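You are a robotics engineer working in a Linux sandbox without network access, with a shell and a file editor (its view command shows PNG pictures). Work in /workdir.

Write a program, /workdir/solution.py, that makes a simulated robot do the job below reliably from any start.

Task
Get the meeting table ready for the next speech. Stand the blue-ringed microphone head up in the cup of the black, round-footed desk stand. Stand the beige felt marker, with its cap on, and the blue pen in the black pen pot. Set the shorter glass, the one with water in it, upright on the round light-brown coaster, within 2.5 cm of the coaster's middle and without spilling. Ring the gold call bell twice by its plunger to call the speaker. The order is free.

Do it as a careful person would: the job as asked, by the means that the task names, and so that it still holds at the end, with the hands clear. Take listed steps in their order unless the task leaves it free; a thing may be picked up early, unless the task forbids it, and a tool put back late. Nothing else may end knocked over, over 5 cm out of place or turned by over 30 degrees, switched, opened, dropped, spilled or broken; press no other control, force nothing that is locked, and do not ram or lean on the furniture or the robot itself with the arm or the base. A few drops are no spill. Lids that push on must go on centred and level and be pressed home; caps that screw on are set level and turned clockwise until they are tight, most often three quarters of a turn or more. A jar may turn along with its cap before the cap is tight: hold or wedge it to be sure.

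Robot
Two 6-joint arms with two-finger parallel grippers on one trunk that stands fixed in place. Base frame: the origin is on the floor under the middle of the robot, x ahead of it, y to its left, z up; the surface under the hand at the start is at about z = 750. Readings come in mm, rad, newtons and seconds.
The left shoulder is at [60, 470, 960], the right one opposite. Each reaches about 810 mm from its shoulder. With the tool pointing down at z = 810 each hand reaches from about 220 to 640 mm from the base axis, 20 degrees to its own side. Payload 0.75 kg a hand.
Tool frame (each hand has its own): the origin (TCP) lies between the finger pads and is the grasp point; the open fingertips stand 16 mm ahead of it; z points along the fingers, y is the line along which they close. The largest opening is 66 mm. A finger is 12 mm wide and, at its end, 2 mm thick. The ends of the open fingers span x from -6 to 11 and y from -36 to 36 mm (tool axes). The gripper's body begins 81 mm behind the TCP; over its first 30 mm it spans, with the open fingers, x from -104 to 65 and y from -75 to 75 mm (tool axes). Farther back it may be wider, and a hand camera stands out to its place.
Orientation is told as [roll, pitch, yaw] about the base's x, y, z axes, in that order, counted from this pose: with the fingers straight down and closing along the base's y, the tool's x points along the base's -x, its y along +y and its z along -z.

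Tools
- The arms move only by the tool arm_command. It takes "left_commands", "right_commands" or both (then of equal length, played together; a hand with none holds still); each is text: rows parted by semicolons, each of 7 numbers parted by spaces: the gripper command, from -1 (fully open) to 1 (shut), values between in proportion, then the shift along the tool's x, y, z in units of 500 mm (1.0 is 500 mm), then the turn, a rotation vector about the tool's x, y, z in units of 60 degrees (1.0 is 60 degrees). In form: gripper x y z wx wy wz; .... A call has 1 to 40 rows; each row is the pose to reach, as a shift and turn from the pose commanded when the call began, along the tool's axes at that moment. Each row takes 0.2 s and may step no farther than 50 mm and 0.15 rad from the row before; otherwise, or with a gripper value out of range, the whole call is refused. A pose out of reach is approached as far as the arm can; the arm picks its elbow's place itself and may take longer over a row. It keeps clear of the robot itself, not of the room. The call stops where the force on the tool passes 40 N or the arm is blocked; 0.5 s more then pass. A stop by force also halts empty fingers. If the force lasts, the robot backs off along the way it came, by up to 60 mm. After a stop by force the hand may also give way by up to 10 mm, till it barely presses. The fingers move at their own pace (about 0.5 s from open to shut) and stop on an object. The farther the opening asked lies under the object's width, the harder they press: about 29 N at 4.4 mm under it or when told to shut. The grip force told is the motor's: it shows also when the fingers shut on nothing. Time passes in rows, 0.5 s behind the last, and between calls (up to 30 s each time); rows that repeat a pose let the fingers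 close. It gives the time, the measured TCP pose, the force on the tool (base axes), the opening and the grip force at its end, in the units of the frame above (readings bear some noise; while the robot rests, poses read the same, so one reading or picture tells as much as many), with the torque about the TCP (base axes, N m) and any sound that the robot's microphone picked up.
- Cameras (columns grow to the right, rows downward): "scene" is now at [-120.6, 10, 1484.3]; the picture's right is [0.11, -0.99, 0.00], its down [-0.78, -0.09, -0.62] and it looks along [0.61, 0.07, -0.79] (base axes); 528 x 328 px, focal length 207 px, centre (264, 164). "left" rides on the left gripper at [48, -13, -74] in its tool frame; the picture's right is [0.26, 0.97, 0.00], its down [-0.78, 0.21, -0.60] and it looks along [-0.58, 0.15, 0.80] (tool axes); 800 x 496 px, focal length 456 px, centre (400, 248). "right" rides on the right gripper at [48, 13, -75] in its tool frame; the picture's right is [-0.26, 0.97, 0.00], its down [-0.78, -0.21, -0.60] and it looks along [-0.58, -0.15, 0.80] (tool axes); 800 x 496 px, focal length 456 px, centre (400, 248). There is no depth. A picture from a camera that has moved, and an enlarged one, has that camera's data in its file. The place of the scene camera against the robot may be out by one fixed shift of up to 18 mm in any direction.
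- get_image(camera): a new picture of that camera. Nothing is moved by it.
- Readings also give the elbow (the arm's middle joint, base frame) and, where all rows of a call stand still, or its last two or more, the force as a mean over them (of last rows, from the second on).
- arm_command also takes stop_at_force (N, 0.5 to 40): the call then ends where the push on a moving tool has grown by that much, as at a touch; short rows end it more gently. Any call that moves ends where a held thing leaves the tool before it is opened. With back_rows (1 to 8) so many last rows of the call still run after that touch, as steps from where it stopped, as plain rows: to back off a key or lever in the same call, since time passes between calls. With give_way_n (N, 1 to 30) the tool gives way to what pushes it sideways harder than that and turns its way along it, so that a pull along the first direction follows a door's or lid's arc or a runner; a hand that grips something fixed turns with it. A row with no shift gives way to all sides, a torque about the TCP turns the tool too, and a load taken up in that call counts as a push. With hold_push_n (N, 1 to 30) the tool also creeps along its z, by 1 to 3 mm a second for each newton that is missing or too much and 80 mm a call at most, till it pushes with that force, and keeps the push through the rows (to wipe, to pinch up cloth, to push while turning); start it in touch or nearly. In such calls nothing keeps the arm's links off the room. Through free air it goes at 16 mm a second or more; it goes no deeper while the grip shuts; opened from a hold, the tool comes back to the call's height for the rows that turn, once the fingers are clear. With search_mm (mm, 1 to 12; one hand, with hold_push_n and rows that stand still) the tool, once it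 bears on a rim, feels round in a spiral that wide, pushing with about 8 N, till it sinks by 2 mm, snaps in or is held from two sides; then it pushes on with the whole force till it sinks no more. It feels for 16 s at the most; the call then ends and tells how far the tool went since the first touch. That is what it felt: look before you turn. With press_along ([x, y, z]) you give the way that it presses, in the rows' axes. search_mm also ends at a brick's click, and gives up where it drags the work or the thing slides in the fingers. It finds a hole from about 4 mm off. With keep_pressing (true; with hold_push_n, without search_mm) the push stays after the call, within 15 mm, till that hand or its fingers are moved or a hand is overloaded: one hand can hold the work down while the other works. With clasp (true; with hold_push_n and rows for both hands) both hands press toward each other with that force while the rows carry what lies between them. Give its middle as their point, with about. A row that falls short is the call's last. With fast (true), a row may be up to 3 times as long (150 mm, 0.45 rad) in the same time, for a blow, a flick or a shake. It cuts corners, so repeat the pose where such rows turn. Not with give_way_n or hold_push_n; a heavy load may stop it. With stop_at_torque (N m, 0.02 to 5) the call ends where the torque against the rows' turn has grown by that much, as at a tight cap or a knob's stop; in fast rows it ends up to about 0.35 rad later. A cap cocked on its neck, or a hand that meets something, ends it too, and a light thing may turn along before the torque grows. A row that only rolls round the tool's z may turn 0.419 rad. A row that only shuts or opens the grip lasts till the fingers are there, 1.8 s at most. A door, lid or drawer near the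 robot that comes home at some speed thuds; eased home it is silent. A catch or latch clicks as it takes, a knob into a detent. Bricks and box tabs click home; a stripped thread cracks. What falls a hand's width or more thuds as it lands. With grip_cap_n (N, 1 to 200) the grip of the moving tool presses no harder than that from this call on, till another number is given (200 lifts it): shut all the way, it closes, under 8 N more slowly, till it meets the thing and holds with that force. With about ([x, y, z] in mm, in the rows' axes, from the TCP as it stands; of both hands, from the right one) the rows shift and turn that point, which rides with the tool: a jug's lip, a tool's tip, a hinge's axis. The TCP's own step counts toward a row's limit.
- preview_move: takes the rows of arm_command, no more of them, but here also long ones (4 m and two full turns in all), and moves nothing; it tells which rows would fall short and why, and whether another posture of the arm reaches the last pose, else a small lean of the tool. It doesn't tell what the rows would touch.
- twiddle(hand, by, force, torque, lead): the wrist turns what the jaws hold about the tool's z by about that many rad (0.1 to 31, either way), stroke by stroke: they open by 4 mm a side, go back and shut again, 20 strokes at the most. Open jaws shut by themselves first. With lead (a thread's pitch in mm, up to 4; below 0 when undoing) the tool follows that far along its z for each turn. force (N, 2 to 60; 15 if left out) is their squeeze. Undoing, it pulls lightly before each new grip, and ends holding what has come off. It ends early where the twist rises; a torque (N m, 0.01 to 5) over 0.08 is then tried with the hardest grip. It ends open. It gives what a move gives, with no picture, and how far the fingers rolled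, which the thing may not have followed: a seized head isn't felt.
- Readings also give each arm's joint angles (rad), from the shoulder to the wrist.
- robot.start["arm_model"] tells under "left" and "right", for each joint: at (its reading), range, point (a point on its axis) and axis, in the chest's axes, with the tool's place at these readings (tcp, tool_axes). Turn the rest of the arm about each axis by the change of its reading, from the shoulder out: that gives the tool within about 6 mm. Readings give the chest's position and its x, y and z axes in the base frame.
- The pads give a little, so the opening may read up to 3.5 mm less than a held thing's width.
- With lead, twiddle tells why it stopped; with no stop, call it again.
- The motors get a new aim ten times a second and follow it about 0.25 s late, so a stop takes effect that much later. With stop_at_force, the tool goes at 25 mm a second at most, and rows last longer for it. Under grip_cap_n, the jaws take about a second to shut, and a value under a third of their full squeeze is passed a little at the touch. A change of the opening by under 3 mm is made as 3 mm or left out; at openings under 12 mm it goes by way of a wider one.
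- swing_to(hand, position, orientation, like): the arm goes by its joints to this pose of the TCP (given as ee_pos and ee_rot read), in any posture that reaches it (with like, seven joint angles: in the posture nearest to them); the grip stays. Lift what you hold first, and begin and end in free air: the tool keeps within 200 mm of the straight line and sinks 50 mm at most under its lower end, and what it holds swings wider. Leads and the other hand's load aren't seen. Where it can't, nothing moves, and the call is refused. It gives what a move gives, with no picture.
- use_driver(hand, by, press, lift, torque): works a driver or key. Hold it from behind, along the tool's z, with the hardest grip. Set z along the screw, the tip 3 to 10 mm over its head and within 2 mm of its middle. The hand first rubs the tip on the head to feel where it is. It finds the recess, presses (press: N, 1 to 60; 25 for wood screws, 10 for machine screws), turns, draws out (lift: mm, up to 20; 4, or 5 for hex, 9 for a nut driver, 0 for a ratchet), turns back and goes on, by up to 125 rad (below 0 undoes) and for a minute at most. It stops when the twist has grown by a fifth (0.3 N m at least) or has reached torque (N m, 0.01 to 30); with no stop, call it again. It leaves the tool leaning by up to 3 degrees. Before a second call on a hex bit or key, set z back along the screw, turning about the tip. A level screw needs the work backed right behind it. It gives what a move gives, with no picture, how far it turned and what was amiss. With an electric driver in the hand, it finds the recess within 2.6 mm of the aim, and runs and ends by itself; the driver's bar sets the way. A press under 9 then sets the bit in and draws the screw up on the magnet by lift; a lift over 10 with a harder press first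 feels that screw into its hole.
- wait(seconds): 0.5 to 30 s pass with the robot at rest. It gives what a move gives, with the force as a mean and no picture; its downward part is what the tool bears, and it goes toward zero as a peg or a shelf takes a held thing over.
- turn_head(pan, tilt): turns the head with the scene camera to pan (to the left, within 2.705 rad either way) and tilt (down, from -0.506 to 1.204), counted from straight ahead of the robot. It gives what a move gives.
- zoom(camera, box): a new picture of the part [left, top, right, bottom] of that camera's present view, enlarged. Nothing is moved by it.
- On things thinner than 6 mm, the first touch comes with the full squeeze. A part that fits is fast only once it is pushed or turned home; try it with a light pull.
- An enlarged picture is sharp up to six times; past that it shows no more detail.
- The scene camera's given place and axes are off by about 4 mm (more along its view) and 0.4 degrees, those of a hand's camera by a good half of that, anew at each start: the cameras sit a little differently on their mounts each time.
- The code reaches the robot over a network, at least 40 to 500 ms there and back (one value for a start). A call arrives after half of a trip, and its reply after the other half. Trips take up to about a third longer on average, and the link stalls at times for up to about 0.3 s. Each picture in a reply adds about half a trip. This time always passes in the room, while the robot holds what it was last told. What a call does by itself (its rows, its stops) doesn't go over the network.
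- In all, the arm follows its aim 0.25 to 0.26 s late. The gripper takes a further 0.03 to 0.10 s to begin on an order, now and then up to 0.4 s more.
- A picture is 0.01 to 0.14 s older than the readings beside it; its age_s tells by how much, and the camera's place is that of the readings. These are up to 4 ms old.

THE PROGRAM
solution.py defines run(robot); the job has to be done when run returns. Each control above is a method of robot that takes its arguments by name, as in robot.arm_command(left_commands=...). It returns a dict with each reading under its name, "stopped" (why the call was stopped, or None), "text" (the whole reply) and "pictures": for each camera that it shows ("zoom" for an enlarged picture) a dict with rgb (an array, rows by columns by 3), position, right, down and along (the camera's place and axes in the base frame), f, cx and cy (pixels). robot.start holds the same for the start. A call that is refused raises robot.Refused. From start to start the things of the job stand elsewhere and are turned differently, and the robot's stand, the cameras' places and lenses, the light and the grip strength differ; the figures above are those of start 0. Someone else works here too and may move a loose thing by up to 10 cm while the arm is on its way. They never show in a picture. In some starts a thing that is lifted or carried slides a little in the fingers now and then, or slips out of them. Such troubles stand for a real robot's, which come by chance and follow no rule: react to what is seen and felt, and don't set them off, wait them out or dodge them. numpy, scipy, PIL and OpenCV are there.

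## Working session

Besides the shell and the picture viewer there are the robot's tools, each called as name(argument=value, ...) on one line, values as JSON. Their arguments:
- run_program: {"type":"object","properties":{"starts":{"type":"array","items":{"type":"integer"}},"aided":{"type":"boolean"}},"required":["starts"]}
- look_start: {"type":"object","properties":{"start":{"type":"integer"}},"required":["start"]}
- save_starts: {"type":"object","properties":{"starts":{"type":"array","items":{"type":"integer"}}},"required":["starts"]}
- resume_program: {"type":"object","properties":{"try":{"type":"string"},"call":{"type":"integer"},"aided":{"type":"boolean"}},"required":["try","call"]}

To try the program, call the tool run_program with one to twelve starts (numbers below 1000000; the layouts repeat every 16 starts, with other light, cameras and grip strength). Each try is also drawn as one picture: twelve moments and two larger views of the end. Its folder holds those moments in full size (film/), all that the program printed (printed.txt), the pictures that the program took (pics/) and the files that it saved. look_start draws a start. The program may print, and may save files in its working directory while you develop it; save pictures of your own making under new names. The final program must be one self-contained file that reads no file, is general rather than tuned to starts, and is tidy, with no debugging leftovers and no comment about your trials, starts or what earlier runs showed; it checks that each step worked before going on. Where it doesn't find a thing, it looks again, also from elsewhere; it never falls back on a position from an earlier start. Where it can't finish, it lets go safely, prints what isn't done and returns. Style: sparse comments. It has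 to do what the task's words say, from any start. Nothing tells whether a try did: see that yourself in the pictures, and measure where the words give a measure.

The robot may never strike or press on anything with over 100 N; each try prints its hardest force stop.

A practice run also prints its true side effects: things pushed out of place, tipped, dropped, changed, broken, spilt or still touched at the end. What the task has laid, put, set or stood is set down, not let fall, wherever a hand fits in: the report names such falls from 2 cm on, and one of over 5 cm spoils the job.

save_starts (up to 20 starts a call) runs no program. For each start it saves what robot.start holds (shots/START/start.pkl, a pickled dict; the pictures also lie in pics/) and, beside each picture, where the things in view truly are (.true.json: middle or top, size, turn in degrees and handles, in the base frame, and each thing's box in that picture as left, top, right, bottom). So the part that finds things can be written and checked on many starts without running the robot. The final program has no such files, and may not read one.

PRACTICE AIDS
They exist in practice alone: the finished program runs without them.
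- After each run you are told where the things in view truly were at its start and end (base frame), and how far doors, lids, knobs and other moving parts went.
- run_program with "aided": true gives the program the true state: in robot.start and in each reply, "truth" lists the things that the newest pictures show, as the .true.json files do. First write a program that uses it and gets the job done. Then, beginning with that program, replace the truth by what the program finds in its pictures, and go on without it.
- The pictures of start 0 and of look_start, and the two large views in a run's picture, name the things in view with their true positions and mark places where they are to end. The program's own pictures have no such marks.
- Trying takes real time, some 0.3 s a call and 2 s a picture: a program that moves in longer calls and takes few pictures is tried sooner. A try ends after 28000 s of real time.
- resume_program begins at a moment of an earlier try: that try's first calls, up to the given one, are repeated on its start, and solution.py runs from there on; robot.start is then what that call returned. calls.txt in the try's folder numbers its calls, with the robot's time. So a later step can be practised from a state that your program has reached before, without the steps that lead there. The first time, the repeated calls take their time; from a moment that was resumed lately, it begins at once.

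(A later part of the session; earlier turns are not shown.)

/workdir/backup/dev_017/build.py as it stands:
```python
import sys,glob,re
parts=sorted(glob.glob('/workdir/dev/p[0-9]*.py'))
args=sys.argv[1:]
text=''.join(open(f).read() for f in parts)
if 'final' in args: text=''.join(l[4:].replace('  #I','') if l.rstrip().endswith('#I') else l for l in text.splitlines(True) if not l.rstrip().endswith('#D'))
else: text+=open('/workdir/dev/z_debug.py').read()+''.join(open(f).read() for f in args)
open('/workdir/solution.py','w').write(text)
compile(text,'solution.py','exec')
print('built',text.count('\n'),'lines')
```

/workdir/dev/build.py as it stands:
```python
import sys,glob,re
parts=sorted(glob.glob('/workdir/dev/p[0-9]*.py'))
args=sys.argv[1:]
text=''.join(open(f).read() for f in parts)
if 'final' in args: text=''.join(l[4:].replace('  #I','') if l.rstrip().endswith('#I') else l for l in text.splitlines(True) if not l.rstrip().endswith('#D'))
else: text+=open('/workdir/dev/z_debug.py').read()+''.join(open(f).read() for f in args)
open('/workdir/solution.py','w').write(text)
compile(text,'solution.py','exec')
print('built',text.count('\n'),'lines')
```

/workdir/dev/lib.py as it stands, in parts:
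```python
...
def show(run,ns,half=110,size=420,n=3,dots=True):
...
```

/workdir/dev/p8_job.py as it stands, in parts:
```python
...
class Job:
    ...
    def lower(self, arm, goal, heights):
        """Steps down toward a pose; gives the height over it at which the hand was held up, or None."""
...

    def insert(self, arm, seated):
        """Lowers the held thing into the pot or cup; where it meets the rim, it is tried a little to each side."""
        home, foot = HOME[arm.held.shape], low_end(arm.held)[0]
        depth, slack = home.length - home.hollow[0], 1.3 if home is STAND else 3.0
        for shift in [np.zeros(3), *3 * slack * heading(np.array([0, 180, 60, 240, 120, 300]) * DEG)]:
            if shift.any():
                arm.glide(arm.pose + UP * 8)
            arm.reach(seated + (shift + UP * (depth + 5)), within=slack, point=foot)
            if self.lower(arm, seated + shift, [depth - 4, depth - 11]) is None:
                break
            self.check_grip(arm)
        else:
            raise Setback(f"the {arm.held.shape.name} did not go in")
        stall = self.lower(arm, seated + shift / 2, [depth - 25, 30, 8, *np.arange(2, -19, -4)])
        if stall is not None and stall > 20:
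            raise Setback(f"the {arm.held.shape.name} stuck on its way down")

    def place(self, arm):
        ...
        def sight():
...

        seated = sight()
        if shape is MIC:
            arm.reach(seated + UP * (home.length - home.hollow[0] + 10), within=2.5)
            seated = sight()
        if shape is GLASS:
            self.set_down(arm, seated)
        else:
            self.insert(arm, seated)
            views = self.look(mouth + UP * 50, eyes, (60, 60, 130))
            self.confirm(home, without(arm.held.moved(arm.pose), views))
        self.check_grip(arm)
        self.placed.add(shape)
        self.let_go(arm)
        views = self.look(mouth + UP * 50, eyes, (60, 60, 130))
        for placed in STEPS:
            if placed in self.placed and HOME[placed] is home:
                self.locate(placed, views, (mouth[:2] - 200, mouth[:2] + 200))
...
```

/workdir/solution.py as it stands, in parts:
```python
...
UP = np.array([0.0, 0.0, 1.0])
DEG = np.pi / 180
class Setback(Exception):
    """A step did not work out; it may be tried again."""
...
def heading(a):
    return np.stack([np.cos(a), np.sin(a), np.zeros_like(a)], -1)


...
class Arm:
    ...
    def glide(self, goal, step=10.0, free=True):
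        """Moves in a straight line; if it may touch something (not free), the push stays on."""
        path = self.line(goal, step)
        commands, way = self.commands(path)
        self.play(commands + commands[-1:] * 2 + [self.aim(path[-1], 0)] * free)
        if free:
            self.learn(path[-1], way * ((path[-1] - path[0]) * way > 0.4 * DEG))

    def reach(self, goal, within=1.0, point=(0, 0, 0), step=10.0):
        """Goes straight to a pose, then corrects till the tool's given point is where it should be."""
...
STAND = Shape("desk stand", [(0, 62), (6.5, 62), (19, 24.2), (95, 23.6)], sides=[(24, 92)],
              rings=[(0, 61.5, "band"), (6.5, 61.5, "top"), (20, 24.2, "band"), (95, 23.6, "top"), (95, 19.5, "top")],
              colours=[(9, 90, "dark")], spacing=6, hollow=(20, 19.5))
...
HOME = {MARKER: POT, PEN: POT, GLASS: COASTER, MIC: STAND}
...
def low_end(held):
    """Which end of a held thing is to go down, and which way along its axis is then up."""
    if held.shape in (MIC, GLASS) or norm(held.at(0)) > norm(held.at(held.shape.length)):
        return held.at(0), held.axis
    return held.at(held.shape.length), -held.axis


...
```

```bash
cd /workdir && cat dev/p7_plan.py dev/z_debug.py
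```

```text
# ---------------------------------------------------------------- planning

TRAVEL_HEIGHT = TABLE + 135
PLATFORM_EDGE, PLATFORM_TOP = 215.0, 840.0
CAMERA = np.array([48.0, 0.0, -75.0])
PADS = np.array([2.5, 0.0, 0.0])
OPENING = {BELL: 0.0, MARKER: 36.0, PEN: 28.0, MIC: 62.0, GLASS: OPEN}
HOVER = 25.0
AZIMUTHS = np.arange(0, 360, 10) * DEG


def hand_points(opening):
    return np.vstack(fingers(opening) + PALM)


def body(arm, q, opening, held=None):
    """The arm, and what it holds, as balls: their middles for each set of joint angles, and radii."""
    links, local = arm.true.links(q), hand_points(opening)
    radii = np.zeros(len(local))
    if held:
        middles, sizes = held.balls()
        local, radii = np.vstack([local, middles]), np.r_[radii, sizes]
    share = np.linspace(0, 1, 7)[:, None]
    bars = [a[..., None, :] + share * (b - a)[..., None, :]
            for a, b in ((links.wrist, links.elbow), (links.elbow, (links.elbow + links.shoulder) / 2))]
    return np.concatenate([links.tool.apply(local)] + bars, -2), np.r_[radii, np.full(14, LINK)]


def room(points, radii, things):
    least = np.full(points.shape[:-2], float(FAR))
    for thing in things:
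        least = np.minimum(least, (thing.distance(points) - radii).min(-1))
    return least


def apart(points, radii, others, other_radii):
    """The least gap between two sets of balls."""
    gaps, nearest = spatial.cKDTree(others).query(points, distance_upper_bound=200)
    return (np.minimum(gaps, 200) - np.r_[other_radii, 0][nearest] - radii).min(-1)


def headroom(points, radii, tcp):
    """Height over the robot's platform and over low things that may lie around the fingertips."""
    floor = TABLE + np.clip(0.4 * (norm(points[..., :2] - tcp[..., None, :2]) - 26), 0, 42)
    return (points[..., 2] - radii - np.where(points[..., 0] < PLATFORM_EDGE, PLATFORM_TOP, floor)).min(-1)


def inside(points):
    """How far the points stay from the furniture beside the table."""
    return np.maximum(450 - points[..., 0], 350 - points[..., 1]).min(-1)


def crowding(gap):
    return 3 * ramp(gap, 28, 4) ** 2


def strain(q):
    """A cost for postures in which the arm is unsteady; infinite for those it must not take."""
    with np.errstate(invalid="ignore"):
        bend = np.abs(q[..., 4])
        allowed = np.all((q > JOINT_LOW) & (q < JOINT_HIGH), -1) & (bend > 13 * DEG) & (q[..., 2] > 30 * DEG)
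        cost = (3 * ramp(q[..., 2], 70 * DEG, 30 * DEG) ** 2 + 1.5 * ramp(bend, 35 * DEG, 13 * DEG) ** 2
                + 0.5 * ramp(np.abs(q[..., 3]), 80 * DEG, 170 * DEG) + 0.3 * ramp(np.abs(q[..., 5]), 2.6, 3.0))
    return np.where(allowed, cost, np.inf)


@dataclass
class Route:
    """Tool poses joined by straight moves, the joint angles along them, and the cost of it all."""

    arm: Arm
    index: int
    poses: list
    q: np.ndarray
    cost: float


def routes(arm, stages, opening, things, costs, held=None, target=None, rays=None, bends=(1, -1), keep=1):
    """The cheapest of many candidate routes. Each stage holds one pose for each candidate.

    A target may be touched by the fingers, a held thing is let go before the last move,
    and at the second stage the arm had better keep out of the rays.
    """
    poses, marks = [stages[0]], []
    for a, b in zip(stages, stages[1:]):
        poses += [a.toward(b, s) for s in np.linspace(0, 1, int(norm(b.p - a.p).max() / 28) + 2)[1:]]
        marks.append(len(poses) - 1)
    poses = Pose(np.stack([pose.p for pose in poses], 1), np.stack([pose.R for pose in poses], 1))
    load_gap, found = np.full(len(poses.p), float(FAR)), []
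    if held:
        middles, sizes = held.balls()
        others = [t for t in things if HOME[held.shape] not in (t.shape, HOME.get(t.shape))]
        load_gap = room(poses[:, :marks[-2] + 1].apply(middles), sizes, others).min(1) + 3
    for bend in bends:
        q = arm.true.solve(poses, bend)
        cost = costs + strain(q).max(1)
        smooth = np.all(np.abs(np.nan_to_num(np.diff(q, axis=1))) < 0.6, axis=(1, 2))
        usable = np.flatnonzero(np.isfinite(cost) & smooth & (load_gap > 5))
        least = cost + crowding(load_gap)
        usable = usable[np.argsort(least[usable])]
        for batch in np.array_split(usable, len(usable) // 30 + 1):
            if not len(batch) or (len(found) == keep and least[batch[0]] > found[-1].cost - 0.1):
                break
            points, radii = body(arm, q[batch], opening)
            gap = np.minimum(load_gap[batch], room(points, radii, things).min(1))
            fits = (gap > 5) & (headroom(points, radii, poses.p[batch]).min(1) > 0) & (inside(points).min(1) > 0)
            total = cost[batch] + crowding(gap)
            if target:
                distances = target.distance(points).min(1)
                fits &= (distances.min(-1) > 0) & (distances[:, 2 * len(FINGER):].min(-1) > 8)
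            if rays is not None:
                total += 2 * ramp(apart(points[:, marks[0]], radii, rays, np.zeros(len(rays))), 45, 15)
            found += [Route(arm, i, [s[i] for s in stages], q[i], c) for i, c in zip(batch[fits], total[fits])]
            found = sorted(found, key=lambda route: route.cost)[:keep]
    return found


def aloft(poses, opening, held=None, height=TRAVEL_HEIGHT + 12):
    """The same poses, raised till all of the hand and its load is at travelling height."""
    lowest = poses.apply(hand_points(opening))[..., 2].min(-1)
    if held:
        middles, sizes = held.balls()
        lowest = np.minimum(lowest, (poses.apply(middles)[..., 2] - sizes).min(-1))
    return poses + UP * np.maximum(height - lowest, 1)[..., None]


def rod_grasps(thing, opening, clearance=1.0):
    """Tool poses that take a lying thing near the end that is to be on top, and their costs."""
    shape, R, spots, costs = thing.shape, [], [], []
    if shape is MIC:
        ends, slants = [(-1, 158)], np.arange(70, 111, 10)
    else:
        ends, slants = [(-1, shape.length - 27), (1, 28)], np.arange(35, 91, 5)
    for (down, s), slant, lean, flip in itertools.product(ends, slants, range(-24, 25, 6), (1, -1)):
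        along = thing.axis * down
        side = turn(along * lean * DEG) @ unit(np.cross(along, UP))
        z = np.cos(slant * DEG) * along + np.sin(slant * DEG) * np.cross(along, side)
        R.append(np.array([np.cross(side * flip, z), side * flip, z]).T)
        spots.append(thing.at(s))
        costs.append((lean / 13) ** 2 + 0.5 * ((slant - (80 if shape is MIC else 60)) / 25) ** 2
                     + 3 * max(-z[0], 0))
    R = np.array(R)
    poses = Pose(np.array(spots) - R @ PADS, R)
    lowest = poses.apply(np.vstack(fingers(opening)))[..., 2].min(-1)
    return poses.back((np.maximum(TABLE + clearance - lowest, 0) / -R[:, 2, 2])[:, None]), np.array(costs)


def glass_grasps(glass):
    azimuth, tilt, roll = grid(np.arange(-120, 121, 10), np.arange(40, 66, 5), [0, 180]).T
    R = tool_axes(azimuth * DEG, tilt * DEG, roll * DEG)
    return Pose(glass.at(66) - R @ (PADS - [0, 0, 1]), R), 0.3 * np.abs(tilt - 52) / 12


def low_end(held):
    """Which end of a held thing is to go down, and which way along its axis is then up."""
    if held.shape in (MIC, GLASS) or norm(held.at(0)) > norm(held.at(held.shape.length)):
        return held.at(0), held.axis
    return held.at(held.shape.length), -held.axis


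def stood(held, foot, up, azimuths):
    """Tool poses that stand the held thing on a spot."""
    end, axis = low_end(held)
    R = turn_onto(UP, up) @ rot(2, azimuths) @ turn_onto(axis, UP)
    return Pose(foot - R @ end, R)


def watch_poses(spot, distance):
    """Tool poses whose camera looks past or between the fingers at a spot, and the directions in which it looks."""
    azimuth, tilt, roll, aim = grid(np.arange(-150, 151, 15), np.arange(0, 91, 15), np.arange(0, 360, 45), [17, 28]).T
    R = tool_axes(azimuth * DEG, tilt * DEG, roll * DEG)
    sights = (R @ rot(1, -aim * DEG))[..., 2]
    return Pose(spot - sights * distance - R @ CAMERA, R), sights


def sight_lines(eye, spots):
    return np.vstack([spot + np.outer(np.arange(25, min(norm(eye - spot), 600), 10), unit(eye - spot))
                      for spot in spots])


def joined(batches):
    return Pose(np.concatenate([b.p for b in batches]), np.concatenate([b.R for b in batches]))


def approaches(thing):
    """Stages that lead to a grip on the thing, or to the bell's plunger, and their costs."""
    if thing.shape is BELL:
        azimuth, tilt, roll = grid(np.arange(-90, 91, 10), np.arange(0, 71, 5), [0, 180]).T
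        R = tool_axes(azimuth * DEG, tilt * DEG, roll * DEG)
        tips = np.array([[-3, 0, 15], [8, 0, 15]]) @ np.swapaxes(R, 1, 2)
        last = Pose(thing.at(BELL.length + 1) - tips[np.arange(len(R)), tips[..., 2].argmin(1)], R)
        near, costs = last + UP * 18, (tilt / 50) ** 2
    elif thing.shape is GLASS:
        last, costs = glass_grasps(thing)
        near = last.back(60)
    else:
        last, costs = rod_grasps(thing, OPENING[thing.shape])
        near = last + UP * 40
    return [aloft(near, OPENING[thing.shape]), near, last], costs


def stances(home):
    """Spots for a thing's foot and its ways up from there: what stands in the pot leans to its wall."""
    floor = home.at(home.shape.hollow[0])
    if home.shape is STAND:
        return [(floor, UP)]
    return [(floor + off * side, unit(UP + lean * side))
            for off, lean in ((11, 0.14), (20, 0.05)) for side in heading(np.arange(0, 360, 30) * DEG)]


def insertions(held, home, things):
    """Stages that stand the held thing in the pot or cup and draw the hand back, and their costs."""
    seated = joined([stood(held, foot, up, AZIMUTHS) for foot, up in stances(home)])
    hover = seated + UP * (home.shape.length - home.shape.hollow[0] + HOVER)
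    mates, costs = [thing for thing in things if HOME.get(thing.shape) is home.shape], []
    for foot, up in stances(home):
        swept = foot + grid(np.arange(0, held.shape.length, 10), np.arange(0, 150, 10)) @ [up, UP]
        gap = room(swept, held.shape.widest, mates)
        costs.append(0.3 - 2 * up[0] + 8 * ramp(gap, 20, -12) ** 2 + 0.1 * max(norm((foot - home.base)[:2]) - 11, 0))
    return [aloft(hover, OPEN, held), hover, seated, seated.back(60)], np.repeat(costs, len(AZIMUTHS))


def carries(held, start, spot):
    """Stages that take the glass upright and low to a spot and draw the hand back, and their costs."""
    azimuth, height = grid(np.arange(-90, 91, 10), [32, 50, 75, 105, 135]).T
    glass = held.moved(start)
    R = rot(2, azimuth * DEG) @ turn_onto(glass.axis, UP) @ start.R
    seated = Pose(spot - R @ held.base, R)
    lifted = Pose(start.p + np.outer(TABLE + height - glass.base[2], UP), np.tile(start.R, (len(R), 1, 1)))
    hover = seated + np.outer(TABLE + height - spot[2], UP)
    return [lifted, hover, seated, seated.back(60)], height / 40 + 0.4 * np.abs(azimuth) / 45


def upright(held, pose, foot, up=UP):
    """The tool pose that stands the held thing on a spot with the least turn."""
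    end, axis = low_end(held)
    R = turn_onto(pose.R @ axis, up) @ pose.R
    return Pose(foot - R @ end, R)


def seat(held, pose, home, index):
    """The tool pose that sets the held thing in its place, for the route with this index."""
    foot, up = (home.at(COASTER.length), UP) if held.shape is GLASS else stances(home)[index // len(AZIMUTHS)]
    return upright(held, pose, foot, up)


import pickle, time
np.set_printoptions(suppress=True, precision=1, linewidth=250, legacy='1.25')
DBG = dict(n=0, t=0.0, calls=0)


def note(*a):
    print('%4d c%-3d %4.0fs' % (time.time() - DBG['t0'], DBG['calls'], DBG['t']), *a, file=DBG['out'], flush=True)


def keep(tag, views, things):
    DBG['n'] += 1
    data = [dict(rgb=cv2.imencode('.jpg', v.rgb, [cv2.IMWRITE_JPEG_QUALITY, 96])[1], p=v.pose.p, R=v.pose.R, f=v.f, centre=v.centre, free=cv2.imencode('.png', v.free)[1]) for v in views]
    pickle.dump((tag, data, [(t.shape.name, t.base, t.axis) for t in things], DBG.get('truth')), open('k%02d.pkl' % DBG['n'], 'wb'))
    note('  kept', DBG['n'], tag)


def begin(robot):
    DBG.update(t0=time.time(), out=open('out.txt', 'w'), truth={})
    for name in ('arm_command', 'swing_to', 'get_image', 'zoom', 'wait', 'turn_head'):
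        def wrap(f, name=name):
            def g(**k):
                DBG['calls'] += 1
                if DBG['t'] > 1300 and not DBG.get('late'):
                    DBG['late'] = True
                    raise TimeoutError
                r = f(**k)
                DBG['t'] = r.get('time_s', DBG['t'])
                for t in r.get('truth') or []:
                    if 'centre' in t: DBG['truth'][t['name']] = t
                for line in r['text'].split('\n'):
                    if line.startswith('heard'): note('   ', line)
                if r.get('stopped'): note('    STOPPED', name, r['stopped'])
                return r
            return g
        setattr(robot, name, wrap(getattr(robot, name)))


def end():
    note('end')
```

```bash
cd /workdir && python -c "
exec(open('dev/lib.py').read())
show('024_start36',[29,31,34,36],half=140,size=420,n=4)
"
```

```text
(no output)
```

View /workdir/tmp/m.png

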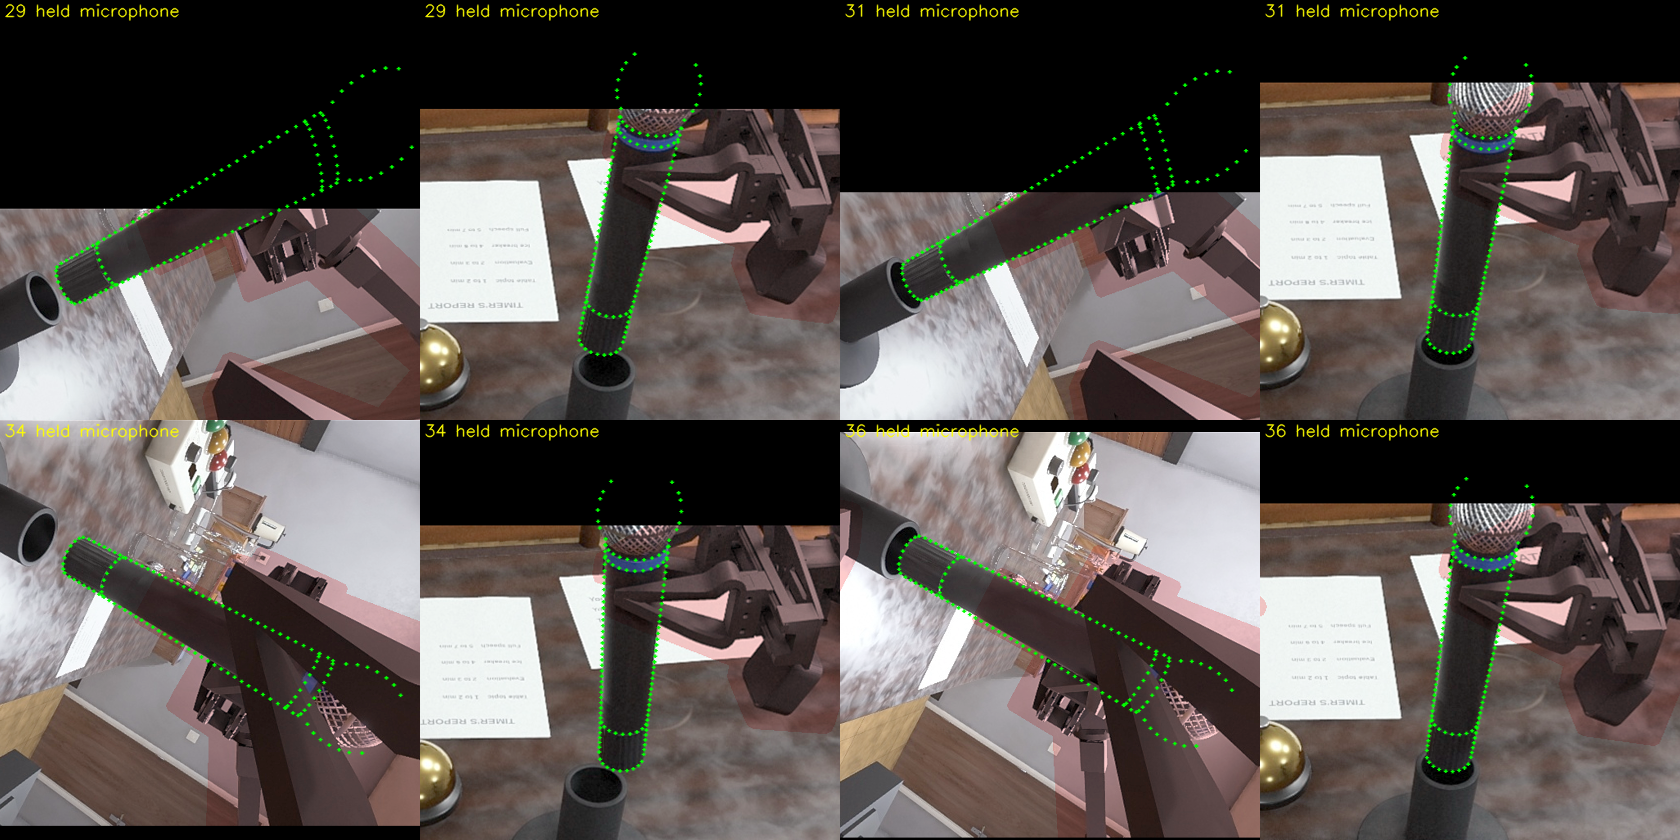

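```bash
cd /workdir && cp -r dev backup/dev_024 && python - <<'E'
p='dev/p8_job.py'
s=open(p).read()
old=s[s.index("    def insert(self, arm, seated):"):s.index("        stall = self.lower(arm, seated + shift / 2")]
new='''    def insert(self, arm, seated, sight):
        """Lowers the held thing into the pot or cup; where it meets the rim, it is sighted anew and tried again."""
        home = HOME[arm.held.shape]
        depth, slack = home.length - home.hollow[0], 1.3 if home is STAND else 3.0
        shifts = [*np.zeros((2, 3)), *3 * slack * heading(np.array([0, 180, 60, 240, 120, 300]) * DEG)]
        for again, shift in enumerate(shifts):
            if again:
                arm.glide(arm.pose + UP * 10)
                seated = sight()
            arm.reach(seated + (shift + UP * (depth + 5)), within=slack, point=low_end(arm.held)[0])
            if self.lower(arm, seated + shift, [depth - 4, depth - 11]) is None:
                break
        else:
            raise Setback(f"the {arm.held.shape.name} did not go in")
'''
s=s.replace(old,new).replace("self.insert(arm, seated)\n","self.insert(arm, seated, sight)\n")
open(p,'w').write(s)
E
python dev/build.py && grep -n -A18 "def insert(" solution.py; grep -n -E "^ *33[0-9]|^ *3[4][0-9]" runs/024_start36/calls.txt | cut -c1-120 | head -20
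```

```text
built 1800 lines
1603:    def insert(self, arm, seated, sight):
1604-        """Lowers the held thing into the pot or cup; where it meets the rim, it is sighted anew and tried again."""
1605-        home = HOME[arm.held.shape]
1606-        depth, slack = home.length - home.hollow[0], 1.3 if home is STAND else 3.0
1607-        shifts = [*np.zeros((2, 3)), *3 * slack * heading(np.array([0, 180, 60, 240, 120, 300]) * DEG)]
1608-        for again, shift in enumerate(shifts):
1609-            if again:
1610-                arm.glide(arm.pose + UP * 10)
1611-                seated = sight()
1612-            arm.reach(seated + (shift + UP * (depth + 5)), within=slack, point=low_end(arm.held)[0])
1613-            if self.lower(arm, seated + shift, [depth - 4, depth - 11]) is None:
1614-                break
1615-        else:
1616-            raise Setback(f"the {arm.held.shape.name} did not go in")
1617-        stall = self.lower(arm, seated + shift / 2, [depth - 25, 30, 8, *np.arange(2, -19, -4)])
1618-        if stall is not None and stall > 20:
1619-            raise Setback(f"the {arm.held.shape.name} stuck on its way down")
1620-
1621-    def place(self, arm):
330:330 520.0 s zoom
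331:331 520.1 s zoom
332:332 524.6 s arm_command
333:333 526.4 s arm_command
334:334 528.2 s arm_command
335:335 530.0 s arm_command
336:336 531.8 s arm_command
337:337 533.6 s arm_command
338:338 535.4 s arm_command
339:339 537.2 s arm_command
340:340 539.0 s arm_command
341:341 540.8 s arm_command
342:342 542.6 s arm_command
343:343 544.4 s arm_command
344:344 546.2 s arm_command
345:345 548.0 s arm_command
346:346 549.8 s arm_command
347:347 551.6 s arm_command
348:348 553.4 s arm_command
349:349 555.2 s arm_command
```

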